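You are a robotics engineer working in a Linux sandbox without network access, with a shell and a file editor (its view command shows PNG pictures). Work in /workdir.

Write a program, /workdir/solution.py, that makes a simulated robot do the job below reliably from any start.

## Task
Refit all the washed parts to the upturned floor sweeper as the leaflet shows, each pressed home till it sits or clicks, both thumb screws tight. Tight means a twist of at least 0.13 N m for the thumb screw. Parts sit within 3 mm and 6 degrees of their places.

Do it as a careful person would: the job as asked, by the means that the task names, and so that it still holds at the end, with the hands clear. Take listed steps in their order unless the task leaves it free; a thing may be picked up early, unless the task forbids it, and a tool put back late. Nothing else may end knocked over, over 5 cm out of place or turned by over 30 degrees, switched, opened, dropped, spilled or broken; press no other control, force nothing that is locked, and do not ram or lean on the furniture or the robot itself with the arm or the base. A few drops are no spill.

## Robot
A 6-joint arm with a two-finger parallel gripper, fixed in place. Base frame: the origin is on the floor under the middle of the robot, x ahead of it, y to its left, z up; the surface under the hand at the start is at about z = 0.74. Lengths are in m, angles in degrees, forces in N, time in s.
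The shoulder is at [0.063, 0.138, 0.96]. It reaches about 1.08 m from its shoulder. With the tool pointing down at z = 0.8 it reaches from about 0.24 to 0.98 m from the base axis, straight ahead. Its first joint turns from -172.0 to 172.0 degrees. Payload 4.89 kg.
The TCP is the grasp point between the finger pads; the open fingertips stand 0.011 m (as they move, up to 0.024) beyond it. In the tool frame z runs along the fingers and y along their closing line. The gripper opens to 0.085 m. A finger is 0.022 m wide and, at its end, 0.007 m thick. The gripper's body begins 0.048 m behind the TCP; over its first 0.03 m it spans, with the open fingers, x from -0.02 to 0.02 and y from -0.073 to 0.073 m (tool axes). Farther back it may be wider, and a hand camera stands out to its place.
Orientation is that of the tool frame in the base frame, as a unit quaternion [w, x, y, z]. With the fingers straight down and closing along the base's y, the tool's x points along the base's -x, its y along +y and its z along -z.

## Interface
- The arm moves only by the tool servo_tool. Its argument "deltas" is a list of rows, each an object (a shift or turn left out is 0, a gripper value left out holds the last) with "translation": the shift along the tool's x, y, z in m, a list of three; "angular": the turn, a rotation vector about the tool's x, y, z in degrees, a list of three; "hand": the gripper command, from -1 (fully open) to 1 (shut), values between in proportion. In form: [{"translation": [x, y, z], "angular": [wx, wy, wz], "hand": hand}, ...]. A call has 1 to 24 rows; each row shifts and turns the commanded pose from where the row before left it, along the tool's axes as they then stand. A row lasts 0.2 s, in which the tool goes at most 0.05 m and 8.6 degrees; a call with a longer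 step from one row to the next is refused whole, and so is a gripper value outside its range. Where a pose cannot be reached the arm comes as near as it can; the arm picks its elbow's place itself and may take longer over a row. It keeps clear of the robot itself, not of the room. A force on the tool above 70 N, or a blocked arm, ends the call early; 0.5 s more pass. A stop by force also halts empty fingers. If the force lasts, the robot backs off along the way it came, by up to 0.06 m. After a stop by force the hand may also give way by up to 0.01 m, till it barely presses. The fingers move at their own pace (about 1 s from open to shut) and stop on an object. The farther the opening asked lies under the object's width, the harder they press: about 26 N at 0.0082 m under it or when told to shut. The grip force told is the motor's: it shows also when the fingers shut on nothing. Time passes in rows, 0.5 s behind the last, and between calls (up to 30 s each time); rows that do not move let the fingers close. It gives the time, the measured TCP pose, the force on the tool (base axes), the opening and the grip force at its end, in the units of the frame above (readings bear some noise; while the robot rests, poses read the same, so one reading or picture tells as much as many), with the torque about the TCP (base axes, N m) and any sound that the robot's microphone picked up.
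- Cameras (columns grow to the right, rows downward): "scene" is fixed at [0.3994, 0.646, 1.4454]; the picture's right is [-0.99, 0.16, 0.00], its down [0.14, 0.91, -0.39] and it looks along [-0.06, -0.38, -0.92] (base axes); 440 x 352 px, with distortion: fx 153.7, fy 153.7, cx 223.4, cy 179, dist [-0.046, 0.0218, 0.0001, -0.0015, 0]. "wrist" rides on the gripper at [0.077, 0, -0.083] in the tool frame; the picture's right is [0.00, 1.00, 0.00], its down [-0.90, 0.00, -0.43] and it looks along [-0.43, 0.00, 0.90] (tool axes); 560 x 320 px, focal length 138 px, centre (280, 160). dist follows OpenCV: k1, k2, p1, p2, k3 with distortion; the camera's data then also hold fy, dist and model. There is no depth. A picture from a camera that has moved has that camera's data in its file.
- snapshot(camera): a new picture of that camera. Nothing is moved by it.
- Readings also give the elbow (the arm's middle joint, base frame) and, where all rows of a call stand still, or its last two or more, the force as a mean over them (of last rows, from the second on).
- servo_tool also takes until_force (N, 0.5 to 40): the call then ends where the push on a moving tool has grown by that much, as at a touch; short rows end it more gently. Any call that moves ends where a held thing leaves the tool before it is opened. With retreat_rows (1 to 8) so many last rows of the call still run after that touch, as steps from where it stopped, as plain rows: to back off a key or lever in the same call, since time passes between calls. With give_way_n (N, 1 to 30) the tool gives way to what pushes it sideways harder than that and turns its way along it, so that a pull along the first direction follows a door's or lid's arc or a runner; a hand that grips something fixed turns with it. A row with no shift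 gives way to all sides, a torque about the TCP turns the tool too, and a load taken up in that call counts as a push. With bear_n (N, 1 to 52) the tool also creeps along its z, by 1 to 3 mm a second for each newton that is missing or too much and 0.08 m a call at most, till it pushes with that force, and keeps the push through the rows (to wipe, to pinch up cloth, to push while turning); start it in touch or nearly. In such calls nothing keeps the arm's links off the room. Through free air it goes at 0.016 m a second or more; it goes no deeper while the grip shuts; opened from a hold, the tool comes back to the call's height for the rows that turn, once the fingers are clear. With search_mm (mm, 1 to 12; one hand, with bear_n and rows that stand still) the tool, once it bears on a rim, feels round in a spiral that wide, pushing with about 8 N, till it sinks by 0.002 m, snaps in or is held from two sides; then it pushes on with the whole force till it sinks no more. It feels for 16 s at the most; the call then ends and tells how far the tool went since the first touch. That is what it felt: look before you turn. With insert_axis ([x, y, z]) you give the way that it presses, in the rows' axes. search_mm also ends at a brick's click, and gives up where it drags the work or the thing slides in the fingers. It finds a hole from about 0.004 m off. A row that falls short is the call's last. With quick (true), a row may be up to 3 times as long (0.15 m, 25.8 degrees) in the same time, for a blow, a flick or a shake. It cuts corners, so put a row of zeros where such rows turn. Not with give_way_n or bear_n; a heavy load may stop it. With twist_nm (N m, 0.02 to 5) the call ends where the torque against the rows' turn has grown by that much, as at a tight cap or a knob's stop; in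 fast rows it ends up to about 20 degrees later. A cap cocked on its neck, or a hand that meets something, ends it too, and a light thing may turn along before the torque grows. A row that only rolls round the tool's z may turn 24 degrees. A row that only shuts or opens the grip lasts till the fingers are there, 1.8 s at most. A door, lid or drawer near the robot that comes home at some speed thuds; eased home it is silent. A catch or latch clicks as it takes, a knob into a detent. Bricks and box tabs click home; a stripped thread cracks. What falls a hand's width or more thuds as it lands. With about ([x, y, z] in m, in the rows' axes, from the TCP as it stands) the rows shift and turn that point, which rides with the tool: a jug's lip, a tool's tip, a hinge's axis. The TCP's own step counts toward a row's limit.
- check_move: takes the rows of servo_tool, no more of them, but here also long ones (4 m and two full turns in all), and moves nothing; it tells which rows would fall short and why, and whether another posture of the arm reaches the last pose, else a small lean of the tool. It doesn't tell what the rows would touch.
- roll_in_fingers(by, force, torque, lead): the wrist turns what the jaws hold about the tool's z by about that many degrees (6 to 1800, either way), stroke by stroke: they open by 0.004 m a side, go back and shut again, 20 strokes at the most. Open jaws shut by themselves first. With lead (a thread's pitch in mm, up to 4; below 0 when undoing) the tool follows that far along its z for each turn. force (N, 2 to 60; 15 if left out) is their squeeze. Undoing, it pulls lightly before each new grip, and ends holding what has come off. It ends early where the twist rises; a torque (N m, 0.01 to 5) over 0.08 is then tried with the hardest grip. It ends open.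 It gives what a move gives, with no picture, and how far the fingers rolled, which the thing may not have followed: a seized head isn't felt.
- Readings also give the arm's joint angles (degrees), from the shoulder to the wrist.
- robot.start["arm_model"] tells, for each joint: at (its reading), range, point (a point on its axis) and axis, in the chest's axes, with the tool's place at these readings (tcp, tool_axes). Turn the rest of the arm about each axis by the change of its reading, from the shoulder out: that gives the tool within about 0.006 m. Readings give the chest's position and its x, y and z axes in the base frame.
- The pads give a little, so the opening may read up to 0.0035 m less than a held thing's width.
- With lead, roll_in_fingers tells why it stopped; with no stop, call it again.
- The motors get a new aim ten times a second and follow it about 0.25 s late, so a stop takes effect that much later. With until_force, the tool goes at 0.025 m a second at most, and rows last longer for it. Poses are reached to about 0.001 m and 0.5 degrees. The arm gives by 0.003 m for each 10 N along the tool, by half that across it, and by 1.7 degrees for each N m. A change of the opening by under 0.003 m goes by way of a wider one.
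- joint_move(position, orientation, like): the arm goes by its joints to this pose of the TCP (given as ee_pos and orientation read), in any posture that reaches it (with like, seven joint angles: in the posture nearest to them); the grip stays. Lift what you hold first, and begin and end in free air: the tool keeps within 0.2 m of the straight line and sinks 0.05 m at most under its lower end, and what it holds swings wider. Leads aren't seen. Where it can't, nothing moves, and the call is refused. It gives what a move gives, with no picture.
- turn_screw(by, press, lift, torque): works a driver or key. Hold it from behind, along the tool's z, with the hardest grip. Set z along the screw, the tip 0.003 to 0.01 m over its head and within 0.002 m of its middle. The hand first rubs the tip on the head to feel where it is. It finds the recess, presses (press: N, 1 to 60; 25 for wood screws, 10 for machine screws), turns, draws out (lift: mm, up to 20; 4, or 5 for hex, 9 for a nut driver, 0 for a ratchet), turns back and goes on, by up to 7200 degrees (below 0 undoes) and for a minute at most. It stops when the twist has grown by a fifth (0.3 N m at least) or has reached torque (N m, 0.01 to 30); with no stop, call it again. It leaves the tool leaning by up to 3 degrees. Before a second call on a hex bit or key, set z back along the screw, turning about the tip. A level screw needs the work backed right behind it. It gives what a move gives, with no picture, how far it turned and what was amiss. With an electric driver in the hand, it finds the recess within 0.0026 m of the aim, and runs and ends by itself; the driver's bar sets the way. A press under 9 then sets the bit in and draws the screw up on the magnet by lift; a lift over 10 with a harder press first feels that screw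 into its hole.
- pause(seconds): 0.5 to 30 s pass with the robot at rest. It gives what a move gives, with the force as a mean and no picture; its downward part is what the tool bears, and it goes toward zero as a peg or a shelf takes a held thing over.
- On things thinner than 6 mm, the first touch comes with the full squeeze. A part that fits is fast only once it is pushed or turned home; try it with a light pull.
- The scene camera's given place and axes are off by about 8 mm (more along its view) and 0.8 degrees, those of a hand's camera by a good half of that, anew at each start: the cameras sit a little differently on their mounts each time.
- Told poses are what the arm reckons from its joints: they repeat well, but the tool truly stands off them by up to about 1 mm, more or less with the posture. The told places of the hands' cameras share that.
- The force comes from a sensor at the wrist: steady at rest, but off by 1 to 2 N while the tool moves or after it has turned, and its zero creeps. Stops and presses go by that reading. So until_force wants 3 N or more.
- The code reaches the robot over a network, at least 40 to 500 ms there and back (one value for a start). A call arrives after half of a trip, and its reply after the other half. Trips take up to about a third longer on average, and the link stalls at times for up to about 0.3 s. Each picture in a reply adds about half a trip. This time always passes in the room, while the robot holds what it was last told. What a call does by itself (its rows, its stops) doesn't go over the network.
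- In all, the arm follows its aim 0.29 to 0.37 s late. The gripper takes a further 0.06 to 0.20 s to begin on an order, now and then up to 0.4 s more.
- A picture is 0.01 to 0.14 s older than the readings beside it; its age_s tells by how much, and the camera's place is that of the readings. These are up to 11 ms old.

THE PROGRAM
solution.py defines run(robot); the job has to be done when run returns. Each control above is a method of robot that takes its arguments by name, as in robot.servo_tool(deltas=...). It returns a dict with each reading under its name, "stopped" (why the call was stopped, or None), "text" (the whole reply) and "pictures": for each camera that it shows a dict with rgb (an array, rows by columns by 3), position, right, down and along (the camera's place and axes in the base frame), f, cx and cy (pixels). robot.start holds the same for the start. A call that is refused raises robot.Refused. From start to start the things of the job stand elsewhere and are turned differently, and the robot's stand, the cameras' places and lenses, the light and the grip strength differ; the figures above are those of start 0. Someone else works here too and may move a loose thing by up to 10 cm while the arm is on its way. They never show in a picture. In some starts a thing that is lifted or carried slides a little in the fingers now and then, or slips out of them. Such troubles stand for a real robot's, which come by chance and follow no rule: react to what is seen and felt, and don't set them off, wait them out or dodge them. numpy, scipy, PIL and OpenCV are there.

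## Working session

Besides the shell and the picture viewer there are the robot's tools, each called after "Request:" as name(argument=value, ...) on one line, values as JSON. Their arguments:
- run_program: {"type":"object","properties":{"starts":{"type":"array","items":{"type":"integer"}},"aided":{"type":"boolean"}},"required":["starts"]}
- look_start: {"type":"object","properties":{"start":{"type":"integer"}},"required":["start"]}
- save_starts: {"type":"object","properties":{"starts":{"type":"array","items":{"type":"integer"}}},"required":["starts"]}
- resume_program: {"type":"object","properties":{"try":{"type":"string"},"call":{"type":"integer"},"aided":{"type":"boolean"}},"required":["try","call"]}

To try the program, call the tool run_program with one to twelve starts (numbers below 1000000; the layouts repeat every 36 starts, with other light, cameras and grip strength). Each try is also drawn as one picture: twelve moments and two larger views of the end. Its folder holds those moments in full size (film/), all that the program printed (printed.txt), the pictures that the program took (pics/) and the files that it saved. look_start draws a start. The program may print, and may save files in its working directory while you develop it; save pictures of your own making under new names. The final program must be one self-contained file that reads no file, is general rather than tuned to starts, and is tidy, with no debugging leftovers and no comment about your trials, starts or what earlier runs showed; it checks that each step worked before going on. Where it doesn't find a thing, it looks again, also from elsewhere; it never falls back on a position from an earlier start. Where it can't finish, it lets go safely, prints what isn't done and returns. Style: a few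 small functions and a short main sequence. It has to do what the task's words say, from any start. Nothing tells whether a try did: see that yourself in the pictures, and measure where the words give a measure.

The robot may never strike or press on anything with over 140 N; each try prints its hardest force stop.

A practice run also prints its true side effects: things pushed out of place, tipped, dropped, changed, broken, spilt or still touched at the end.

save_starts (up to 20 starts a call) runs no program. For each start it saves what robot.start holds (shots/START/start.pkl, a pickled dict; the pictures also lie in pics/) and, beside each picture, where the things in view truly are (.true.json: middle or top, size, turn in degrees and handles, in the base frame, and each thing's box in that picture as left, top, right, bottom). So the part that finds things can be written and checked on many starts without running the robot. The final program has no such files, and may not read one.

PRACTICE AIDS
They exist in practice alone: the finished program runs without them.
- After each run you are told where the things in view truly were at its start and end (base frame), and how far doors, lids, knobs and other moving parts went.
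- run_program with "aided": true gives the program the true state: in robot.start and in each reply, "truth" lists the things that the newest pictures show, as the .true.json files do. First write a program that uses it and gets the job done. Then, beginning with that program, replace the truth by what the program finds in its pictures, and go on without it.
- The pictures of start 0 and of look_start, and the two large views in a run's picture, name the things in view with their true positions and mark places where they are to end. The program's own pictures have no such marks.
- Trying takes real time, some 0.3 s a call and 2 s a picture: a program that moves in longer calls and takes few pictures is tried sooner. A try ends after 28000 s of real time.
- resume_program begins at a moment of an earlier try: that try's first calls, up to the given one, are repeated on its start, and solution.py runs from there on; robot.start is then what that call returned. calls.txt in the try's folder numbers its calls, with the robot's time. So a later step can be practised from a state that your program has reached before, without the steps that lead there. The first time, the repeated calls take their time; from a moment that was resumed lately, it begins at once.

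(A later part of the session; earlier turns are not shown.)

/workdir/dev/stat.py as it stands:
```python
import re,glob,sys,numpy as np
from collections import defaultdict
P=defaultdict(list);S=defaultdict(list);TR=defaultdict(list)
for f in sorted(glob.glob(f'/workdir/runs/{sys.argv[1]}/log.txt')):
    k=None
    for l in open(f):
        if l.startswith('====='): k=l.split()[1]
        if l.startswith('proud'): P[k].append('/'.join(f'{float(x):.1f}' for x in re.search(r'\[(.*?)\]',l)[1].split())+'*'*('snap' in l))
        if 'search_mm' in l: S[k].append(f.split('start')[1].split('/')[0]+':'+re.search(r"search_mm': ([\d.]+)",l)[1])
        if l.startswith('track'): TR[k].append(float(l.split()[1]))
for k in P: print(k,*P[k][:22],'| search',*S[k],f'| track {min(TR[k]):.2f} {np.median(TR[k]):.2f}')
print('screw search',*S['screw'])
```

Request:
run_program(starts=[2,3,4,8,9,11,14,17,21,25,29,35], aided=true)

```text
start 2: the program ran to its end; ended at 1252 s after 404 calls; force stops 0; side effects: none; picture: runs/019_start2/film.png
truly, at the start (base frame, m): floor sweeper body middle [0.395, 0.452, 0.776], turned -45.0 degrees; roller bearing middle [0.271, 0.863, 0.754], turned -119.0 degrees; roller bearing middle [0.256, 0.806, 0.754], turned 162.0 degrees; brush roller middle [0.124, 0.593, 0.762], turned -53.0 degrees; battery pack middle [0.2, 0.768, 0.758], turned -29.0 degrees; battery cover middle [0.223, 0.623, 0.747], turned -44.0 degrees; pleated filter middle [0.429, 0.205, 0.757], turned 115.0 degrees; pleated filter middle [-0.036, 0.72, 0.757], turned 59.0 degrees; wheel unit middle [0.717, 0.178, 0.769], turned 43.0 degrees; corner brush middle [0.286, 0.692, 0.751], turned 41.0 degrees; thumb screw middle [0.344, 0.666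, 0.756], turned -59.0 degrees; wheel unit middle [0.656, 0.41, 0.769], turned -130.0 degrees; corner brush middle [0.708, 0.333, 0.751], turned -121.0 degrees; thumb screw middle [0.278, 0.308, 0.756], turned 21.0 degrees; roller guard middle [0.555, 0.117, 0.753], turned -45.0 degrees; wiper strip middle [0.562, 0.209, 0.753], turned -57.0 degrees
truly, at the end (base frame, m): floor sweeper body middle [0.395, 0.452, 0.776], turned -45.0 degrees; brush roller middle [0.406, 0.462, 0.79], turned 135.0 degrees; battery cover middle [0.351, 0.409, 0.809], turned 135.0 degrees; wheel unit middle [0.323, 0.547, 0.804], turned 135.0 degrees; corner brush middle [0.374, 0.313, 0.813], turned -46.0 degrees; thumb screw middle [0.396, 0.363, 0.809], turned -53.0 degrees; wheel unit middle [0.489, 0.379, 0.804], turned -46.0 degrees; corner brush middle [0.256, 0.432, 0.813], turned -46.0 degrees; thumb screw middle [0.306, 0.454, 0.809], turned -1.0 degrees; roller guard middle [0.406, 0.463, 0.807], turned -45.0 degrees; wiper strip middle [0.44, 0.496, 0.807], turned -45.0 degrees; front caster middle [0.309, 0.367, 0.811], turned 135.0 degrees; dust cup middle [0.468, 0.523, 0.792], turned 135.0 degrees; dust cup lid middle [0.468, 0.524, 0.818], turned -45.0 degrees; leaflet middle [0.561, 0.712, 0.873], turned -48.0 degrees; roller holder middle [0.111, 0.583, 0.753], turned -53.0 degrees
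All parts are fitted and both screws are tight.

start 3: the program ran to its end; ended at 1435 s after 472 calls; force stops 0; side effects: none; picture: runs/019_start3/film.png
truly, at the start (base frame, m): floor sweeper body middle [0.434, 0.494, 0.776], turned -44.0 degrees; roller bearing middle [0.073, 0.78, 0.754], turned -120.0 degrees; roller bearing middle [0.34, 0.757, 0.754], turned 108.0 degrees; brush roller middle [0.15, 0.651, 0.762], turned -44.0 degrees; battery pack middle [0.42, 0.912, 0.758], turned 147.0 degrees; battery cover middle [0.236, 0.665, 0.747], turned -48.0 degrees; pleated filter middle [0.908, 0.225, 0.757], turned 4.0 degrees; pleated filter middle [0.2, 0.884, 0.757], turned -14.0 degrees; wheel unit middle [0.74, 0.317, 0.769], turned -32.0 degrees; corner brush middle [0.255, 0.792, 0.751], turned -52.0 degrees; thumb screw middle [0.125, 0.545, 0.756], turned 116.0 degrees; wheel unit middle [0.668, 0.405, 0.769], turned -44.0 degrees; corner brush middle [0.866, 0.481, 0.751], turned 140.0 degrees; thumb screw middle [0.213, 0.454, 0.756], turned -130.0 degrees; roller guard middle [0.534, 0.208, 0.753], turned -51.0 degrees; wiper strip middle [0.671, 0.197, 0.753], turned -47.0 degrees
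truly, at the end (base frame, m): floor sweeper body middle [0.435, 0.494, 0.776], turned -43.0 degrees; brush roller middle [0.446, 0.506, 0.79], turned 137.0 degrees; battery cover middle [0.392, 0.45, 0.809], turned -43.0 degrees; wheel unit middle [0.531, 0.425, 0.804], turned -43.0 degrees; corner brush middle [0.296, 0.47, 0.813], turned -44.0 degrees; thumb screw middle [0.438, 0.405, 0.809], turned 103.0 degrees; wheel unit middle [0.36, 0.587, 0.804], turned -43.0 degrees; corner brush middle [0.43, 0.358, 0.813], turned 77.0 degrees; thumb screw middle [0.345, 0.493, 0.809], turned 135.0 degrees; roller guard middle [0.446, 0.506, 0.807], turned -43.0 degrees; wiper strip middle [0.478, 0.54, 0.807], turned -43.0 degrees; front caster middle [0.351, 0.406, 0.811], turned -43.0 degrees; dust cup middle [0.505, 0.569, 0.792], turned -43.0 degrees; dust cup lid middle [0.505, 0.569, 0.817], turned -43.0 degrees; leaflet middle [0.631, 0.731, 0.873], turned -47.0 degrees; roller holder middle [0.138, 0.639, 0.753], turned -44.0 degrees
battery: stopped in row 4: the held thing left the tool; the commanded pose is now the measured one
battery: stopped in row 17: the held thing left the tool; the commanded pose is now the measured one
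battery: stopped in row 4: the held thing left the tool; the commanded pose is now the measured one
cover: stopped in row 4: the held thing left the tool; the commanded pose is now the measured one
All parts are fitted and both screws are tight.

start 4: the program ran to its end; ended at 1333 s after 412 calls; force stops 0; side effects: none; picture: runs/019_start4/film.png
truly, at the start (base frame, m): floor sweeper body middle [0.446, 0.343, 0.776], turned -43.0 degrees; roller bearing middle [0.273, 0.459, 0.754], turned -124.0 degrees; roller bearing middle [0.343, 0.665, 0.754], turned 29.0 degrees; brush roller middle [0.175, 0.463, 0.762], turned -49.0 degrees; battery pack middle [0.381, 0.59, 0.758], turned -33.0 degrees; battery cover middle [0.35, 0.758, 0.747], turned -138.0 degrees; pleated filter middle [0.739, 0.139, 0.757], turned 131.0 degrees; pleated filter middle [0.233, 0.677, 0.757], turned 171.0 degrees; wheel unit middle [0.713, 0.077, 0.769], turned 45.0 degrees; corner brush middle [0.27, 0.559, 0.751], turned -28.0 degrees; thumb screw middle [0.312, 0.479, 0.756], turned 26.0 degrees; wheel unit middle [0.724, 0.283, 0.769], turned -154.0 degrees; corner brush middle [0.801, -0.002, 0.751], turned -56.0 degrees; thumb screw middle [0.337, 0.185, 0.756], turned 78.0 degrees; roller guard middle [0.54, 0.036, 0.753], turned -45.0 degrees; wiper strip middle [0.605, 0.093, 0.753], turned 143.0 degrees
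truly, at the end (base frame, m): floor sweeper body middle [0.443, 0.346, 0.776], turned -44.0 degrees; brush roller middle [0.454, 0.357, 0.79], turned 136.0 degrees; battery cover middle [0.4, 0.301, 0.809], turned 136.0 degrees; wheel unit middle [0.369, 0.439, 0.804], turned 136.0 degrees; corner brush middle [0.304, 0.323, 0.813], turned -43.0 degrees; thumb screw middle [0.445, 0.257, 0.809], turned -38.0 degrees; wheel unit middle [0.539, 0.275, 0.804], turned -44.0 degrees; corner brush middle [0.424, 0.206, 0.813], turned -44.0 degrees; thumb screw middle [0.354, 0.346, 0.809], turned 24.0 degrees; roller guard middle [0.454, 0.357, 0.807], turned -44.0 degrees; wiper strip middle [0.487, 0.391, 0.807], turned 135.0 degrees; front caster middle [0.358, 0.259, 0.811], turned 136.0 degrees; dust cup middle [0.514, 0.419, 0.792], turned -44.0 degrees; dust cup lid middle [0.514, 0.419, 0.817], turned 136.0 degrees; leaflet middle [0.633, 0.582, 0.873], turned -46.0 degrees; roller holder middle [0.162, 0.451, 0.753], turned -49.0 degrees
All parts are fitted and both screws are tight.

start 8: the program ran to its end; ended at 1259 s after 428 calls; force stops 0; side effects: none; picture: runs/019_start8/film.png
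truly, at the start (base frame, m): floor sweeper body middle [0.486, 0.522, 0.776], turned -44.0 degrees; roller bearing middle [0.203, 0.902, 0.754], turned 174.0 degrees; roller bearing middle [0.418, 0.788, 0.754], turned -99.0 degrees; brush roller middle [0.112, 0.909, 0.757], turned 45.0 degrees; battery pack middle [0.343, 0.763, 0.758], turned 174.0 degrees; battery cover middle [0.27, 0.715, 0.747], turned -37.0 degrees; pleated filter middle [0.728, 0.118, 0.757], turned -176.0 degrees; pleated filter middle [0.171, 0.797, 0.757], turned -73.0 degrees; wheel unit middle [0.875, 0.308, 0.769], turned 156.0 degrees; corner brush middle [0.323, 0.888, 0.751], turned -21.0 degrees; thumb screw middle [0.142, 0.722, 0.76], turned 17.0 degrees; wheel unit middle [0.718, 0.443, 0.769], turned -58.0 degrees; corner brush middle [0.805, 0.38, 0.751], turned 26.0 degrees; thumb screw middle [0.27, 0.651, 0.752], turned 51.0 degrees; roller guard middle [0.597, 0.201, 0.753], turned -42.0 degrees; wiper strip middle [0.602, 0.305, 0.753], turned -53.0 degrees
truly, at the end (base frame, m): floor sweeper body middle [0.486, 0.523, 0.776], turned -44.0 degrees; brush roller middle [0.498, 0.534, 0.79], turned -44.0 degrees; battery cover middle [0.443, 0.479, 0.809], turned -44.0 degrees; wheel unit middle [0.582, 0.452, 0.804], turned 136.0 degrees; corner brush middle [0.467, 0.383, 0.813], turned -44.0 degrees; thumb screw middle [0.489, 0.434, 0.809], turned 12.0 degrees; wheel unit middle [0.413, 0.617, 0.804], turned -44.0 degrees; corner brush middle [0.359, 0.504, 0.813], turned 76.0 degrees; thumb screw middle [0.397, 0.523, 0.809], turned -126.0 degrees; roller guard middle [0.498, 0.534, 0.807], turned -44.0 degrees; wiper strip middle [0.53, 0.568, 0.807],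 turned -44.0 degrees; front caster middle [0.402, 0.436, 0.811], turned -45.0 degrees; dust cup middle [0.558, 0.596, 0.792], turned -44.0 degrees; dust cup lid middle [0.558, 0.596, 0.817], turned -44.0 degrees; leaflet middle [0.689, 0.727, 0.873], turned -47.0 degrees; roller holder middle [0.141, 0.673, 0.753], turned -50.0 degrees
cover: the fingers missed it
cover: stopped in row 4: the held thing left the tool; the commanded pose is now the measured one
All parts are fitted and both screws are tight.

start 9: the program ran to its end; ended at 1250 s after 417 calls; force stops 0; side effects: none; picture: runs/019_start9/film.png
truly, at the start (base frame, m): floor sweeper body middle [0.438, 0.411, 0.776], turned -44.0 degrees; roller bearing middle [0.263, 0.782, 0.754], turned -32.0 degrees; roller bearing middle [0.257, 0.719, 0.754], turned 3.0 degrees; brush roller middle [0.164, 0.56, 0.762], turned -45.0 degrees; battery pack middle [0.363, 0.736, 0.758], turned -12.0 degrees; battery cover middle [0.247, 0.594, 0.747], turned -54.0 degrees; pleated filter middle [0.704, 0.126, 0.757], turned -57.0 degrees; pleated filter middle [0.064, 0.7, 0.757], turned -76.0 degrees; wheel unit middle [0.714, 0.018, 0.769], turned 62.0 degrees; corner brush middle [0.162, 0.748, 0.751], turned 67.0 degrees; thumb screw middle [0.074, 0.538, 0.756], turned 42.0 degrees; wheel unit middle [0.768, 0.374, 0.769], turned -41.0 degrees; corner brush middle [0.859, 0.313, 0.751], turned 174.0 degrees; thumb screw middle [0.232, 0.353, 0.756], turned -60.0 degrees; roller guard middle [0.549, 0.127, 0.753], turned -47.0 degrees; wiper strip middle [0.604, 0.252, 0.753], turned -34.0 degrees
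truly, at the end (base frame, m): floor sweeper body middle [0.437, 0.411, 0.776], turned -44.0 degrees; brush roller middle [0.448, 0.423, 0.79], turned 135.0 degrees; battery cover middle [0.393, 0.367, 0.809], turned 136.0 degrees; wheel unit middle [0.714, 0.018, 0.769], turned 62.0 degrees; corner brush middle [0.162, 0.748, 0.751], turned 67.0 degrees; thumb screw middle [0.439, 0.322, 0.809], turned -105.0 degrees; wheel unit middle [0.768, 0.374, 0.769], turned -41.0 degrees; corner brush middle [0.859, 0.313, 0.751], turned 174.0 degrees; thumb screw middle [0.348, 0.412, 0.809], turned 39.0 degrees; roller guard middle [0.448, 0.422, 0.807], turned -45.0 degrees; wiper strip middle [0.481, 0.456, 0.807], turned -45.0 degrees; front caster middle [0.49, 0.834, 0.761], turned 113.0 degrees; dust cup middle [0.508, 0.484, 0.792], turned 135.0 degrees; dust cup lid middle [0.508, 0.484, 0.818], turned 135.0 degrees; leaflet middle [0.635, 0.617, 0.873], turned -45.0 degrees; roller holder middle [0.151, 0.547, 0.753], turned -45.0 degrees
caster: it is no longer where it was
caster: it is no longer where it was
caster: it is no longer where it was
caster: it is no longer where it was
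caster: it is no longer where it was
caster: it is no longer where it was
caster: it is no longer where it was
caster: it is no longer where it was
caster: it is no longer where it was
caster: it is no longer where it was
Stopped: the caster could not be fitted. Not fitted: caster, wheel, wheel, brush, brush

start 11: the program ran to its end; ended at 1735 s after 489 calls; force stops 0; side effects: none; picture: runs/019_start11/film.png
truly, at the start (base frame, m): floor sweeper body middle [0.466, 0.381, 0.776], turned -45.0 degrees; roller bearing middle [0.042, 0.625, 0.754], turned -110.0 degrees; roller bearing middle [0.367, 0.888, 0.754], turned -135.0 degrees; brush roller middle [0.191, 0.533, 0.762], turned -44.0 degrees; battery pack middle [0.404, 0.787, 0.758], turned 79.0 degrees; battery cover middle [0.301, 0.556, 0.747], turned -44.0 degrees; pleated filter middle [0.724, 0.102, 0.757], turned 138.0 degrees; pleated filter middle [0.258, 0.76, 0.757], turned -13.0 degrees; wheel unit middle [0.684, 0.318, 0.769], turned 148.0 degrees; corner brush middle [0.333, 0.682, 0.751], turned 122.0 degrees; thumb screw middle [0.236, 0.687, 0.756], turned 95.0 degrees; wheel unit middle [0.793, 0.228, 0.769], turned 137.0 degrees; corner brush middle [0.838, 0.319, 0.751], turned -37.0 degrees; thumb screw middle [0.263, 0.358, 0.756], turned 134.0 degrees; roller guard middle [0.576, 0.085, 0.753], turned -41.0 degrees; wiper strip middle [0.619, 0.15, 0.753], turned -48.0 degrees
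truly, at the end (base frame, m): floor sweeper body middle [0.462, 0.384, 0.776], turned -46.0 degrees; brush roller middle [0.474, 0.396, 0.79], turned 134.0 degrees; battery cover middle [0.417, 0.341, 0.809], turned 134.0 degrees; wheel unit middle [0.391, 0.48, 0.804], turned 134.0 degrees; corner brush middle [0.334, 0.369, 0.813], turned 77.0 degrees; thumb screw middle [0.462, 0.295, 0.809], turned 4.0 degrees; wheel unit middle [0.555, 0.31, 0.804], turned 134.0 degrees; corner brush middle [0.45, 0.248, 0.813], turned 75.0 degrees; thumb screw middle [0.373, 0.387, 0.809], turned -147.0 degrees; roller guard middle [0.473, 0.395, 0.807], turned -46.0 degrees; wiper strip middle [0.507, 0.428, 0.807], turned 134.0 degrees; front caster middle [0.375, 0.3, 0.811], turned -46.0 degrees; dust cup middle [0.535, 0.455, 0.792], turned -46.0 degrees; dust cup lid middle [0.535, 0.455, 0.817], turned -46.0 degrees; leaflet middle [0.66, 0.645, 0.873], turned -57.0 degrees; roller holder middle [0.179, 0.521, 0.753], turned -43.0 degrees
guard: stopped in row 5: the held thing left the tool; the commanded pose is now the measured one
wiper: stopped in row 4: the held thing left the tool; the commanded pose is now the measured one
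screw: something is in the way of the fingers
brush: it slipped out of the fingers
brush: stopped in row 1: the held thing left the tool; the commanded pose is now the measured one
All parts are fitted and both screws are tight.

start 14: the program ran to its end; ended at 1364 s after 436 calls; force stops 0; side effects: none; picture: runs/019_start14/film.png
truly, at the start (base frame, m): floor sweeper body middle [0.466, 0.381, 0.776], turned -45.0 degrees; roller bearing middle [0.293, 0.607, 0.754], turned 179.0 degrees; roller bearing middle [0.367, 0.895, 0.754], turned -53.0 degrees; brush roller middle [0.19, 0.506, 0.762], turned -49.0 degrees; battery pack middle [0.419, 0.762, 0.758], turned -11.0 degrees; battery cover middle [0.265, 0.542, 0.747], turned -41.0 degrees; pleated filter middle [0.705, -0.052, 0.757], turned 23.0 degrees; pleated filter middle [0.098, 0.718, 0.757], turned 44.0 degrees; wheel unit middle [0.766, 0.203, 0.769], turned -28.0 degrees; corner brush middle [0.372, 0.659, 0.751], turned 53.0 degrees; thumb screw middle [0.142, 0.673, 0.756], turned -177.0 degrees; wheel unit middle [0.689, 0.298, 0.769], turned -44.0 degrees; corner brush middle [0.933, 0.162, 0.751], turned 163.0 degrees; thumb screw middle [0.279, 0.315, 0.756], turned 54.0 degrees; roller guard middle [0.586, 0.121, 0.753], turned -52.0 degrees; wiper strip middle [0.824, 0.328, 0.753], turned -26.0 degrees
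truly, at the end (base frame, m): floor sweeper body middle [0.463, 0.382, 0.776], turned -45.0 degrees; brush roller middle [0.474, 0.392, 0.79], turned 135.0 degrees; battery cover middle [0.42, 0.338, 0.809], turned 135.0 degrees; wheel unit middle [0.557, 0.31, 0.804], turned -45.0 degrees; corner brush middle [0.335, 0.364, 0.813], turned 76.0 degrees; thumb screw middle [0.464, 0.293, 0.809], turned 109.0 degrees; wheel unit middle [0.39, 0.476, 0.804], turned -45.0 degrees; corner brush middle [0.445, 0.254, 0.813], turned -165.0 degrees; thumb screw middle [0.374, 0.383, 0.809], turned 112.0 degrees; roller guard middle [0.474, 0.393, 0.807], turned -45.0 degrees; wiper strip middle [0.507, 0.426, 0.807], turned -45.0 degrees; front caster middle [0.377, 0.296, 0.811], turned 135.0 degrees; dust cup middle [0.535, 0.454, 0.792], turned -45.0 degrees; dust cup lid middle [0.535, 0.454, 0.817], turned 135.0 degrees; leaflet middle [0.681, 0.617, 0.873], turned -47.0 degrees; roller holder middle [0.176, 0.495, 0.753], turned -49.0 degrees
bearing: the fingers missed it
All parts are fitted and both screws are tight.

start 17: the program ran to its end; ended at 1382 s after 445 calls; force stops 0; side effects: none; picture: runs/019_start17/film.png
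truly, at the start (base frame, m): floor sweeper body middle [0.42, 0.411, 0.776], turned -47.0 degrees; roller bearing middle [0.223, 0.824, 0.754], turned 163.0 degrees; roller bearing middle [0.05, 0.708, 0.754], turned 77.0 degrees; brush roller middle [0.164, 0.56, 0.762], turned -45.0 degrees; battery pack middle [0.321, 0.699, 0.758], turned 50.0 degrees; battery cover middle [0.24, 0.6, 0.747], turned -45.0 degrees; pleated filter middle [0.722, 0.187, 0.757], turned 35.0 degrees; pleated filter middle [0.321, 0.83, 0.757], turned -99.0 degrees; wheel unit middle [0.71, 0.091, 0.769], turned 136.0 degrees; corner brush middle [0.239, 0.723, 0.751], turned 123.0 degrees; thumb screw middle [0.322, 0.607, 0.756], turned 164.0 degrees; wheel unit middle [0.76, 0.469, 0.769], turned 120.0 degrees; corner brush middle [0.883, 0.129, 0.751], turned -107.0 degrees; thumb screw middle [0.107, 0.502, 0.756], turned -119.0 degrees; roller guard middle [0.554, 0.147, 0.753], turned -44.0 degrees; wiper strip middle [0.701, 0.366, 0.753], turned -35.0 degrees
truly, at the end (base frame, m): floor sweeper body middle [0.421, 0.412, 0.776], turned -48.0 degrees; brush roller middle [0.432, 0.422, 0.79], turned 133.0 degrees; battery cover middle [0.375, 0.37, 0.809], turned 133.0 degrees; wheel unit middle [0.353, 0.51, 0.804], turned 133.0 degrees; corner brush middle [0.284, 0.409, 0.813], turned -168.0 degrees; thumb screw middle [0.418, 0.323, 0.809], turned -161.0 degrees; wheel unit middle [0.512, 0.335, 0.804], turned 132.0 degrees; corner brush middle [0.405, 0.276, 0.813], turned 69.0 degrees; thumb screw middle [0.332, 0.417, 0.809], turned -156.0 degrees; roller guard middle [0.432, 0.423, 0.807], turned -48.0 degrees; wiper strip middle [0.467, 0.454, 0.807],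 turned -47.0 degrees; front caster middle [0.331, 0.33, 0.811], turned -47.0 degrees; dust cup middle [0.496, 0.481, 0.792], turned 132.0 degrees; dust cup lid middle [0.496, 0.481, 0.817], turned 133.0 degrees; leaflet middle [0.573, 0.704, 0.873], turned -43.0 degrees; roller holder middle [0.153, 0.549, 0.753], turned -45.0 degrees
lid: it stands 2 mm proud
All parts are fitted and both screws are tight.

start 21: the program ran to its end; ended at 1382 s after 442 calls; force stops 0; side effects: none; picture: runs/019_start21/film.png
truly, at the start (base frame, m): floor sweeper body middle [0.558, 0.414, 0.776], turned -52.0 degrees; roller bearing middle [0.447, 0.678, 0.754], turned -143.0 degrees; roller bearing middle [0.491, 0.629, 0.754], turned 48.0 degrees; brush roller middle [0.275, 0.556, 0.762], turned -50.0 degrees; battery pack middle [0.486, 0.815, 0.758], turned -35.0 degrees; battery cover middle [0.369, 0.602, 0.747], turned -36.0 degrees; pleated filter middle [0.863, 0.32, 0.757], turned 73.0 degrees; pleated filter middle [0.248, 0.762, 0.757], turned -99.0 degrees; wheel unit middle [0.796, 0.297, 0.769], turned -133.0 degrees; corner brush middle [0.336, 0.9, 0.751], turned -149.0 degrees; thumb screw middle [0.503, 0.689, 0.756], turned -156.0 degrees; wheel unit middle [0.922, 0.42, 0.769], turned 169.0 degrees; corner brush middle [0.939, 0.247, 0.751], turned 64.0 degrees; thumb screw middle [0.346, 0.731, 0.756], turned 62.0 degrees; roller guard middle [0.676, 0.111, 0.753], turned 133.0 degrees; wiper strip middle [0.709, 0.169, 0.753], turned -44.0 degrees
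truly, at the end (base frame, m): floor sweeper body middle [0.559, 0.414, 0.776], turned -52.0 degrees; brush roller middle [0.571, 0.424, 0.79], turned 128.0 degrees; battery cover middle [0.51, 0.376, 0.809], turned -52.0 degrees; wheel unit middle [0.498, 0.517, 0.804], turned -51.0 degrees; corner brush middle [0.527, 0.29, 0.813], turned -172.0 degrees; thumb screw middle [0.55, 0.326, 0.809], turned 30.0 degrees; wheel unit middle [0.644, 0.332, 0.804], turned 128.0 degrees; corner brush middle [0.422, 0.421, 0.813], turned -171.0 degrees; thumb screw middle [0.47, 0.426, 0.809], turned -28.0 degrees; roller guard middle [0.571, 0.424, 0.807], turned 128.0 degrees; wiper strip middle [0.608, 0.453, 0.807], turned -52.0 degrees; front caster middle [0.464, 0.339, 0.811], turned 128.0 degrees; dust cup middle [0.639, 0.478, 0.792], turned -52.0 degrees; dust cup lid middle [0.639, 0.478, 0.817], turned 128.0 degrees; leaflet middle [0.751, 0.678, 0.873], turned -42.0 degrees; roller holder middle [0.262, 0.545, 0.753], turned -50.0 degrees
bearing: the fingers missed it
screw: it slipped out of the fingers
screw: stopped in row 1: the held thing left the tool; the commanded pose is now the measured one
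All parts are fitted and both screws are tight.

start 25: the program ran to its end; ended at 1291 s after 426 calls; force stops 0; side effects: none; picture: runs/019_start25/film.png
truly, at the start (base frame, m): floor sweeper body middle [0.537, 0.381, 0.776], turned -45.0 degrees; roller bearing middle [0.358, 0.654, 0.754], turned 35.0 degrees; brush roller middle [0.192, 0.691, 0.757], turned 149.0 degrees; battery pack middle [0.429, 0.614, 0.758], turned 40.0 degrees; battery cover middle [0.361, 0.566, 0.747], turned -38.0 degrees; pleated filter middle [0.761, -0.059, 0.757], turned 50.0 degrees; pleated filter middle [0.412, 0.696, 0.757], turned 50.0 degrees; wheel unit middle [0.881, 0.25, 0.769], turned 41.0 degrees; corner brush middle [0.43, 0.826, 0.751], turned -51.0 degrees; wheel unit middle [0.784, 0.317, 0.769], turned 56.0 degrees; corner brush middle [0.897, 0.401, 0.751], turned 26.0 degrees; roller guard middle [0.66, 0.085, 0.753], turned -51.0 degrees; wiper strip middle [0.674, 0.17, 0.753], turned -48.0 degrees; front caster middle [0.508, 0.635, 0.761], turned -138.0 degrees; dust cup middle [0.717, 0.235, 0.762], turned -35.0 degrees; dust cup lid middle [0.861, 0.129, 0.746], turned 159.0 degrees
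truly, at the end (base frame, m): floor sweeper body middle [0.536, 0.381, 0.776], turned -45.0 degrees; brush roller middle [0.548, 0.392, 0.79], turned -45.0 degrees; battery cover middle [0.492, 0.337, 0.809], turned -45.0 degrees; wheel unit middle [0.631, 0.309, 0.804], turned 135.0 degrees; corner brush middle [0.396, 0.361, 0.813], turned -48.0 degrees; thumb screw middle [0.447, 0.383, 0.809], turned 113.0 degrees; wheel unit middle [0.464, 0.476, 0.804], turned 135.0 degrees; corner brush middle [0.515, 0.242, 0.813], turned -44.0 degrees; thumb screw middle [0.537, 0.292, 0.809], turned 4.0 degrees; roller guard middle [0.547, 0.393, 0.807], turned -45.0 degrees; wiper strip middle [0.581, 0.426, 0.807], turned -46.0 degrees; front caster middle [0.45, 0.296, 0.811], turned -45.0 degrees; dust cup middle [0.608, 0.453, 0.792], turned -45.0 degrees; dust cup lid middle [0.608, 0.453, 0.817], turned 135.0 degrees; leaflet middle [0.706, 0.658, 0.873], turned -42.0 degrees; roller holder middle [0.257, 0.512, 0.753], turned -45.0 degrees
bearing: the fingers missed it
All parts are fitted and both screws are tight.

start 29: the program ran to its end; ended at 1445 s after 487 calls; force stops 0; side effects: none; picture: runs/019_start29/film.png
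truly, at the start (base frame, m): floor sweeper body middle [0.369, 0.482, 0.776], turned -46.0 degrees; roller bearing middle [0.255, 0.785, 0.754], turned 162.0 degrees; roller bearing middle [0.178, 0.775, 0.754], turned -63.0 degrees; brush roller middle [0.079, 0.889, 0.757], turned -31.0 degrees; battery pack middle [0.308, 0.713, 0.758], turned 94.0 degrees; battery cover middle [0.2, 0.672, 0.747], turned -46.0 degrees; pleated filter middle [0.646, 0.239, 0.757], turned -18.0 degrees; pleated filter middle [-0.018, 0.802, 0.757], turned -43.0 degrees; wheel unit middle [0.751, 0.54, 0.769], turned -115.0 degrees; corner brush middle [0.344, 0.973, 0.751], turned -169.0 degrees; thumb screw middle [-0.036, 0.716, 0.756], turned 159.0 degrees; wheel unit middle [0.653, 0.419, 0.769], turned 174.0 degrees; corner brush middle [0.79, 0.429, 0.751], turned -162.0 degrees; thumb screw middle [0.085, 0.529, 0.756], turned 43.0 degrees; roller guard middle [0.482, 0.177, 0.753], turned -38.0 degrees; wiper strip middle [0.723, 0.289, 0.753], turned -80.0 degrees
truly, at the end (base frame, m): floor sweeper body middle [0.366, 0.483, 0.776], turned -47.0 degrees; brush roller middle [0.377, 0.494, 0.79], turned -47.0 degrees; battery cover middle [0.321, 0.441, 0.809], turned -47.0 degrees; wheel unit middle [0.458, 0.407, 0.804], turned 133.0 degrees; corner brush middle [0.352, 0.347, 0.813], turned 73.0 degrees; thumb screw middle [0.364, 0.394, 0.809], turned -32.0 degrees; wheel unit middle [0.297, 0.58, 0.804], turned -47.0 degrees; corner brush middle [0.225, 0.469, 0.813], turned -63.0 degrees; thumb screw middle [0.277, 0.488, 0.809], turned 21.0 degrees; roller guard middle [0.377, 0.494, 0.807], turned 133.0 degrees; wiper strip middle [0.412, 0.526, 0.807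], turned 133.0 degrees; front caster middle [0.277, 0.4, 0.811], turned -47.0 degrees; dust cup middle [0.441, 0.552, 0.792], turned -47.0 degrees; dust cup lid middle [0.441, 0.552, 0.817], turned -47.0 degrees; leaflet middle [0.545, 0.754, 0.873], turned -50.0 degrees; roller holder middle [0.081, 0.618, 0.753], turned -45.0 degrees
bearing: the fingers missed it
wiper: stopped in row 8: the held thing left the tool; the commanded pose is now the measured one
filter: it slipped out of the fingers
filter: stopped in row 2: the held thing left the tool; the commanded pose is now the measured one
wheel: it slipped out of the fingers
wheel: stopped in row 1: the held thing left the tool; the commanded pose is now the measured one
All parts are fitted and both screws are tight.

start 35: the program ran to its end; ended at 1426 s after 421 calls; force stops 0; side effects: none; picture: runs/019_start35/film.png
truly, at the start (base frame, m): floor sweeper body middle [0.509, 0.351, 0.776], turned -44.0 degrees; roller bearing middle [0.336, 0.675, 0.754], turned -63.0 degrees; roller bearing middle [0.414, 0.576, 0.754], turned -68.0 degrees; brush roller middle [0.235, 0.491, 0.762], turned -47.0 degrees; battery pack middle [0.354, 0.867, 0.758], turned -141.0 degrees; battery cover middle [0.345, 0.55, 0.747], turned -44.0 degrees; pleated filter middle [0.837, 0.038, 0.757], turned 141.0 degrees; pleated filter middle [0.26, 0.763, 0.757], turned 4.0 degrees; wheel unit middle [0.812, 0.244, 0.769], turned -136.0 degrees; corner brush middle [0.22, 0.66, 0.751], turned 73.0 degrees; thumb screw middle [0.068, 0.619, 0.756], turned 96.0 degrees; wheel unit middle [0.728, 0.282, 0.769], turned -45.0 degrees; corner brush middle [1.021, 0.328, 0.751], turned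 108.0 degrees; thumb screw middle [0.107, 0.581, 0.756], turned -170.0 degrees; roller guard middle [0.694, -0.029, 0.753], turned 127.0 degrees; wiper strip middle [0.66, 0.133, 0.753], turned -34.0 degrees
truly, at the end (base frame, m): floor sweeper body middle [0.507, 0.35, 0.776], turned -44.0 degrees; brush roller middle [0.519, 0.362, 0.79], turned 136.0 degrees; battery cover middle [0.463, 0.305, 0.809], turned 136.0 degrees; wheel unit middle [0.603, 0.28, 0.804], turned -44.0 degrees; corner brush middle [0.38, 0.33, 0.813], turned 75.0 degrees; thumb screw middle [0.51, 0.261, 0.809], turned 105.0 degrees; wheel unit middle [0.433, 0.443, 0.804], turned -44.0 degrees; corner brush middle [0.501, 0.214, 0.813], turned 76.0 degrees; thumb screw middle [0.418, 0.35, 0.809], turned 173.0 degrees; roller guard middle [0.518, 0.362, 0.808], turned 136.0 degrees; wiper strip middle [0.551, 0.395, 0.807], turned -44.0 degrees; front caster middle [0.423, 0.263, 0.811], turned 136.0 degrees; dust cup middle [0.578, 0.424, 0.792], turned -44.0 degrees; dust cup lid middle [0.578, 0.424, 0.817], turned 136.0 degrees; leaflet middle [0.724, 0.544, 0.873], turned -52.0 degrees; roller holder middle [0.222, 0.479, 0.753], turned -47.0 degrees
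All parts are fitted and both screws are tight.
```

```bash
cd /workdir; ./sm 019_start9 caster | head -14; for s in 14 21 25 29; do ./sm 019_start$s bearing | grep -B2 -A3 TROUBLE; done; ./sm 019_start17 lid; ./sm 019_start11 screw; python3 dev/stat.py '019_*'
```

```text
#305 recheck 0.0 [0 0 0 0 0 0] 
#305 TROUBLE it is no longer where it was
#312 recheck 1.2 [0.5 0.2 0 0 0 1.0] 
#316 recheck 0.0 [0 0 0 0 0 0] 
#316 TROUBLE it is no longer where it was
#323 recheck 1.3 [0.0 -0.2 0 0 0 -0.2] 
#327 recheck 0.0 [0 0 0 0 0 0] 
#327 TROUBLE it is no longer where it was
#334 recheck 1.3 [0.0 -0.0 0 0 0 -0.4] 
#338 recheck 0.0 [0 0 0 0 0 0] 
#338 TROUBLE it is no longer where it was
#345 recheck 1.3 [-0.0 0.1 0 0 0 1.8] 
#349 recheck 0.0 [0 0 0 0 0 0] 
#349 TROUBLE it is no longer where it was
#58 recheck 1.3 [0.1 0.0 0 0 0 0.3] TRUE [1. -0.9 14.] yaw -0.7 tilt 0 foot -62
#58 grip 133.9 False [0 3.3 29. -7.8 -7.8 -89.7] [35.5 629.5 740 0 0 180]
#61 TROUBLE the fingers missed it
#68 recheck 0.0 [0 0 0 0 0 0] TRUE [-42.3 47.7 14.] yaw 2.3 tilt 0 foot -62
#68 found 0 1.2 [354.6 829.9 740 0 0 129.2] TRUE [0.6 -0.9 14.] yaw 0.8 tilt 0 foot -62
#72 recheck 1.0 [-0.6 -0.4 0 0 0 0.9] TRUE [1.2 -0.5 14.] yaw -0.2 tilt 0 foot -62
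#41 recheck 1.5 [0.6 0.4 0 0 0 2.8] TRUE [-1.3 1.9 14.] yaw -0.8 tilt 0 foot -62
#41 grip 0.0 True [3.5 0 43.2 0 0 0] [-79.5 16. -30 0 0 0]
#44 TROUBLE the fingers missed it
#51 recheck 1.3 [0.4 0.4 0 0 0 -0.6] TRUE [-2.2 1.2 14.] yaw 1.6 tilt 0 foot -62
#51 recheck 0.0 [0 0 0 0 0 0] TRUE [-50.3 32. 14.] yaw 2.2 tilt 0 foot -62
#51 found 0 1.1 [437.6 611.8 740 0 0 50.3] TRUE [-0.9 1.3 14.] yaw 0.7 tilt 0 foot -62
#40 recheck 1.5 [-1.1 0.7 0 0 0 1.3] TRUE [-0.9 0.9 14.] yaw -0.4 tilt 0 foot -62
#40 grip 0.0 True [3.5 0 43.2 0 0 0] [-79.5 16. -30 0 0 0]
#43 TROUBLE the fingers missed it
#50 recheck 0.0 [0 0 0 0 0 0] TRUE [61.8 -5.3 14.] yaw 2.6 tilt 0 foot -62
#50 found 0 1.3 [101.6 685.5 740 0 0 129.5] TRUE [-0.7 0.1 14.] yaw 1.4 tilt 0 foot -62
#54 recheck 1.3 [0.0 0.4 0 0 0 2.6] TRUE [-0.8 -0.4 14.] yaw -1.2 tilt 0 foot -62
#60 recheck 1.3 [-0.0 0.5 0 0 0 -1.1] TRUE [-1. 0.6 14.] yaw -0.4 tilt 0 foot -62
#60 grip 0.0 True [3.5 0 43.2 0 0 180] [79.5 16. -30 0 0 180]
#63 TROUBLE the fingers missed it
#71 recheck 0.0 [0 0 0 0 0 0] TRUE [72.6 13.5 14.] yaw -0.4 tilt 0 foot -62
#71 found 0 1.3 [181.1 796.0 740 0 0 163.1] TRUE [-0.1 1. 14.] yaw -1.1 tilt 0 foot -62
#75 recheck 1.3 [0.5 0.0 0 0 0 -1.4] TRUE [-0.7 1. 14.] yaw 0.4 tilt 0 foot -62
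#208 recheck 1.5 [0.8 0.1 0 0 0 0.1] 
#208 grip 0.0 True [0 0 25.8 0 0 0] [0 102. 8. 0 0 0]
#214 slid [-6.5 0.3 -0.0 0 0 -0.1] 
#225 proud [2.2] 
#229 proud [2.0] 
#229 TROUBLE it stands 2 mm proud
#237 recheck 1.4 [6.0 -0.2 1.5 -0.2 -2.1 -0.0] 
#241 recheck 1.3 [-0.1 0.3 0.0 0.9 0.1 0.0] 
#241 grip 129.4 False [0 0 25.8 0 0 0] [743.5 296.5 740 0 0 -45.]
#254 recheck 1.5 [-0.3 1.0 0 0 0 -0.0] 
#254 grip 0.0 True [0 0 25.8 0 0 0] [0 102. 8. 0 0 0]
#260 slid [-0.5 0.1 0 0 0 -0.0] 
#268 proud [0.0] snap, pop
#280 recheck 0.8 [0.3 -0.1 0 0 0 2.0] TRUE [0.9 0 16.] yaw 72.8 tilt 180 foot -62
#280 grip 443.5 False [4.0 -9.8 9.7 118.4 -79.1 55.2] [29.3 639.9 751.8 -92.5 18.4 -52.4]
#295 recheck 1.3 [-2.9 9.1 -6.5 -4.0 33.4 -146.8] TRUE [0.6 -0.6 17.1] yaw 67.7 tilt 62 foot -72
#295 grip 80.0 True [0.4 3.2 45.1 -8.5 -7.4 -97.2] [-64. -62. -9. 0 0 -150]
#297 TROUBLE something is in the way of the fingers
#305 recheck 1.2 [0.2 -0.1 0.1 -0.1 -1.1 -0.5] TRUE [0.6 -0.5 17.] yaw 68.9 tilt 62 foot -72
#309 recheck 1.4 [-0.0 0.1 -0.3 0.1 1.1 0.5] TRUE [0.3 -0.7 17.3] yaw 67.6 tilt 62 foot -72
#309 grip 104.0 True [0.8 6.4 44.3 -17. -14.9 -96.4] [-64. -62. -9. 0 0 -150]
#315 slid [0.4 3.2 0 0 0 0] TRUE [-0.3 -4.6 13.4] yaw 73.6 tilt 3 foot 16
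#322 slid [0 0.0 -3.6 0 0 0] TRUE [-0.2 -0.8 16.8] yaw 73.4 tilt 1 foot 14
#342 proud [-0.1] 
#346 recheck 1.2 [-1.1 -0.8 0 0 0 -1.4] TRUE [0.7 0.6 16.] yaw -87.3 tilt 0 foot -62
#346 grip 0.0 True [0 0 45.4 0 0 112.5] [64. -62. -9. 0 0 -15.]
#352 slid [0.0 -0.0 0 0 0 0] TRUE [-0.4 0.5 16.5] yaw -87.0 tilt 1 foot 19
#372 proud [-0.2] 
bearing -0.6 -0.6 -0.2 -0.3 -0.3 -0.2 -0.2 -0.0 -0.2 -0.3 -0.3 -0.3 -0.0 0.1 -0.1 -0.1 -0.2 -0.1 -0.0 -0.1 -0.4 -0.2 | search 2:2.5 25:2.5 3:2.5 | track 0.72 0.90
roller -0.4 -0.3 -0.2 0.2 0.0 -0.4 -0.2 0.0 -0.1 -0.0 -0.2 -0.2 | search | track 0.87 0.97
guard -0.2/0.1* 0.0/0.0* 0.2/0.2* 0.0/0.0* 0.0/0.2* -0.0/0.1* 0.2/0.2* 0.3/0.2* 0.1/0.1* 0.0/0.3* 0.1/-0.0* 0.1/-0.1* | search | track 0.77 0.95
wiper -0.5* -0.1* 0.1* 0.0* -0.1* -0.0* -0.1* 0.3* 0.2* 0.1* -0.1* -0.1* | search | track 0.63 0.86
cup -0.3* -0.2* 0.1* 0.1* 0.0* 0.0* 0.0* 0.2* -0.1* 0.1* -0.2* -0.1* | search | track 0.52 0.79
battery -0.3 0.0 -0.2 0.1 -0.2 -0.1 -0.2 -0.2 -0.2 -0.0 -0.2 -0.0 | search | track 0.45 0.67
filter -0.2 -0.4 -0.1 -0.1 0.1 0.0 0.1 0.1 0.0 0.0 0.0 -0.1 -0.2 0.1 0.2 0.3 -0.2 -0.1 0.3 0.1 -0.1 -0.2 | search 25:2.5 4:2.5 4:2.5 | track 0.46 0.59
lid -0.3* -0.2* 2.2 2.0 0.0* 0.9* -0.1* -0.1* 0.0* 0.2* 0.0* 0.1* -0.2* 0.9* | search 14:2.5 17:2.5 17:4.0 17:7.0 | track 0.55 0.69
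cover -0.3 0.1 -0.1 0.0 -0.1 -0.1 -0.2 0.1 -0.1 0.2 -0.2 -0.1 | search | track 0.46 0.61
screw -0.2 -0.3 0.0 -0.2 -0.1 -0.1 0.2 0.2 -0.1 -0.0 -0.2 0.0 0.2 -0.1 0.1 0.2 -0.2 -0.1 0.2 0.1 -0.1 -0.1 | search 11:2.5 11:4 11:2.5 14:2.5 14:2.5 29:2.5 4:2.5 | track 0.46 0.56
caster -0.4* -0.1* -0.3* -0.1* -0.2* -0.2* 0.0* -0.1* -0.2* 0.0* -0.2* | search 14:2.5 | track 0.49 0.79
wheel 0.1* 0.1* 0.4* 0.2* 0.2* 0.2* 0.2* 0.0* 0.4* 0.3* 0.1* -0.1* 0.3* 0.4* 0.3* 0.5* -0.2* 0.1* 0.3* 0.2* -0.1* -0.1* | search 14:2.5 25:2.5 29:2.5 | track 0.46 0.53
brush -0.2* -0.2* -0.1* -0.1* -0.2* -0.4* 0.1* 0.0* 0.1* 0.1* -0.2* -0.2* -0.1* -0.2* -0.0* 0.2* -0.3* -0.2* 0.0* -0.2* -0.1* -0.4* | search 11:2.5 14:2.5 14:2.5 14:4 2:2.5 25:2.5 25:2.5 29:2.5 29:2.5 35:2.5 35:2.5 4:2.5 4:2.5 8:2.5 | track 0.42 0.52
screw search 11:2.5 11:4 11:2.5 14:2.5 14:2.5 29:2.5 4:2.5
```

```bash
cd /workdir && ./trb 019_start9 2 14 0; ./show runs/019_start9 303 305 310; ./lg runs/019_start17 | grep -A1 '^hand' | grep -B1 -- '-6.5'; for r in runs/019_*; do ./lg $r | awk -v r=$r '/^=====/{k=$2} /^hand/{h=$0} /^slid/{gsub(/\[/,""); if ($2>1.5||$2<-1.5||$4<-1||$4>1) print substr(r,15),k,h,"|",$2,$3,$4,"|",$9,$10,$11}'; done | cut -c1-140
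```

```text
 #306 6 p [435.4 726.7 880.1] F [1.9 -1.7 -1.4] w 85.1 
 #307 21 p [446.5 710.4 930.9] F [3.2 -4.7 -4.] w 85.1 
 #309 15 p [449.6 753. 930.9] F [2.1 -3.6 -2.6] w 84.8 
 #311 15 p [450.8 798. 930.5] F [0.1 -1.4 -0.3] w 84.8 
recheck caster 1.28 [0.53 0.21 -0. -0. -0. 1.06] 
===== caster [490. 833.8 740. 0. -0. 111.7]
 #313 8 p [435. 726.9 856.2] F [1.5 -1.3 -1.9] w 84.8 
 #315 20 p [416.7 691.2 855.1] F [3.5 -4.3 -3.3] w 84.8 
recheck caster 0.0 [0. -0. 0. 0. -0. 0.] 
TROUBLE it is no longer where it was
hand [0.44 0.25 0.26 0.41 0.45 0.41 0.41]
slid [-6.51 0.31 -0.04 -0. 0. -0.15] 
11 filter hand [0.69 0.17 0.2 0.62 0.6 0.71 0.69] | -0.16 0.12 -4.5 | 0.5 -0.9 17.7]
11 lid hand [0.65 0.56 0.47 0.59 0.54 0.44 0.32] | 1.67 0.11 0. |   
11 cover hand [0.73 0.41 0.66 0.39 0.34 0.38 0.24] | 1.77 -0.1 -0. | -0.6 -0.2 7.7]
11 screw hand [0.13 0.09 0.09 0.29 0.32 0.4 0.38] | -0. 0.05 -3.6 | -0.2 -0.8 16.8]
14 bearing hand [0.33 0.14 0.29 0.33 0.25 0.33 0.28] | 0.24 -0.11 -1.95 | -0.4 -0.3 15.8]
14 lid hand [0.38 0.38 0.29 0.44 0.42 0.44 0.28] | -2.09 -0.14 0. | 2.3 0.6 5.8]
14 screw hand [0.1 0.09 0.12 0.21 0.29 0.2 0.26] | -2.05 4.95 0.02 | 1. -3.5 16.1]
14 brush hand [0.15 0.16 0.15 0.23 0.14 0.2 0.19] | -2.75 1.57 0.01 | 2.9 -9.1 10.2]
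14 brush hand [0.22 0.24 0.23 0.26 0.27 0.21 0.23] | -3.92 2.25 -0. | 10.2 1.4 9.5]
14 brush hand [0.3 0.16 0.21 0.36 0.27 0.31 0.25] | -2.94 1.63 -0.01 | 9.3 1.5 9.4]
17 guard hand [0.33 0.16 0.17 0.18 0.19 0.4 0.35] | 0.24 -0.16 -2.17 | 0.2 0.5 14.5]
17 lid hand [0.44 0.25 0.26 0.41 0.45 0.41 0.41] | -6.51 0.31 -0.04 |   
17 screw hand [0.23 0.12 0.12 0.26 0.09 0.31 0.16] | -0.01 -0.01 -3.05 | -1.1 -0.5 18.9]
2 guard hand [0.34 0.16 0.33 0.31 0.15 0.42 0.38] | -0.48 -0.17 -2.62 | 0.1 1. 16.1]
2 screw hand [0.2 0.12 0.12 0.43 0.09 0.44 0.13] | 0. 0. -2.96 | -0.6 -0.3 19.]
2 screw hand [0.23 0.09 0.09 0.32 0.12 0.33 0.13] | 0.04 0.01 -2.8 | 0.3 0.2 19.3]
25 bearing hand [0.48 0.22 0.36 0.54 0.48 0.47 0.41] | -1.69 0.02 0. | 0.9 0. 14.1]
25 roller hand [0.55 0.26 0.3 0.67 0.37 0.32 0.3] | -2.33 -0.14 0.01 | 1.9 0.2 -0.2]
25 guard hand [0.31 0.23 0.25 0.24 0.26 0.38 0.39] | -0.19 0.12 -2.04 | -1.3 0.6 15.4]
25 cup hand [0.41 0.26 0.39 0.3 0.3 0.5 0.45] | -0.53 0.16 -3.14 | -0.8 -0.4 22.1]
25 screw hand [0.19 0.12 0.09 0.17 0.09 0.26 0.13] | -0. -0. -2.97 | 0.1 -0.2 18.7]
25 brush hand [0.26 0.12 0.15 0.28 0.25 0.24 0.23] | -1.91 -1.11 -0. | 2.8 -6.1 10.6]
29 bearing hand [0.51 0.18 0.46 0.46 0.48 0.54 0.55] | 0.64 0.16 -3.73 | -1.4 -0.6 17.3]
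29 bearing hand [0.49 0.09 0.44 0.44 0.43 0.52 0.52] | -0.02 -0.17 -3.45 | -0.3 0.4 14.1]
29 guard hand [0.61 0.46 0.55 0.48 0.47 0.56 0.54] | -1.53 0.17 -0.01 | -0.1 -0.3 13.7]
29 wiper hand [0.54 0.38 0.43 0.48 0.38 0.4 0.36] | -1.7 0.12 0. | 0.6 -0.4 13.3]
3 wheel hand [0.51 0.52 0.53 0.48 0.58 0.63 0.63] | -0.19 -0.93 -3.77 | 0.7 2.3 33.3]
3 wheel hand [0.65 0.63 0.62 0.66 0.3 0.68 0.66] | -0.07 -0.64 -2. | 0.7 1. 31.9]
35 screw hand [0.16 0.09 0.09 0.36 0.09 0.41 0.13] | 0.05 -0.01 -2.79 | 0.7 0.2 18.6]
35 screw hand [0.13 0.11 0.09 0.43 0.09 0.43 0.2] | -0.05 -0.02 -3.35 | 1.2 0.6 17.4]
35 caster hand [0.52 0.23 0.34 0.47 0.47 0.58 0.57] | 0.26 -0. -3.94 | -0.5 -0.9 21.3]
4 bearing hand [0.68 0.1 0.62 0.62 0.58 0.52 0.43] | -1.55 -0.02 0. | 1.3 -0. 14.]
4 guard hand [0.24 0.16 0.2 0.18 0.19 0.26 0.26] | 0.18 0.12 -2.04 | 0.8 0.3 14.7]
4 lid hand [0.49 0.29 0.38 0.42 0.43 0.46 0.34] | 1.69 0.06 -0.01 |   
4 screw hand [0.19 0.09 0.09 0.29 0.09 0.31 0.16] | 0.01 -0.03 -3.13 | 0.2 -0. 18.8]
4 screw hand [0.26 0.12 0.12 0.21 0.09 0.31 0.08] | -0.01 0.08 -2.56 | -1.2 -0.1 19.3]
4 wheel hand [0.28 0.16 0.22 0.38 0.2 0.44 0.44] | -0.21 0.52 -5.22 | 0.5 1.1 34.5]
4 brush hand [0.3 0.16 0.11 0.32 0.2 0.25 0.17] | -1.87 1.07 -0.01 | -3.4 2.1 11.]
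8 guard hand [0.34 0.15 0.14 0.18 0.18 0.38 0.34] | -0.36 -0.14 -2.39 | -0.1 0.2 15.2]
8 cover hand [0.63 0.24 0.57 0.58 0.28 0.65 0.5] | -0.08 -0.33 -2.85 | -0.4 -0. 10.2]
8 screw hand [0.16 0.12 0.15 0.37 0.09 0.33 0.11] | -1.72 -1.32 0. | 1.1 1.1 16.4]
```

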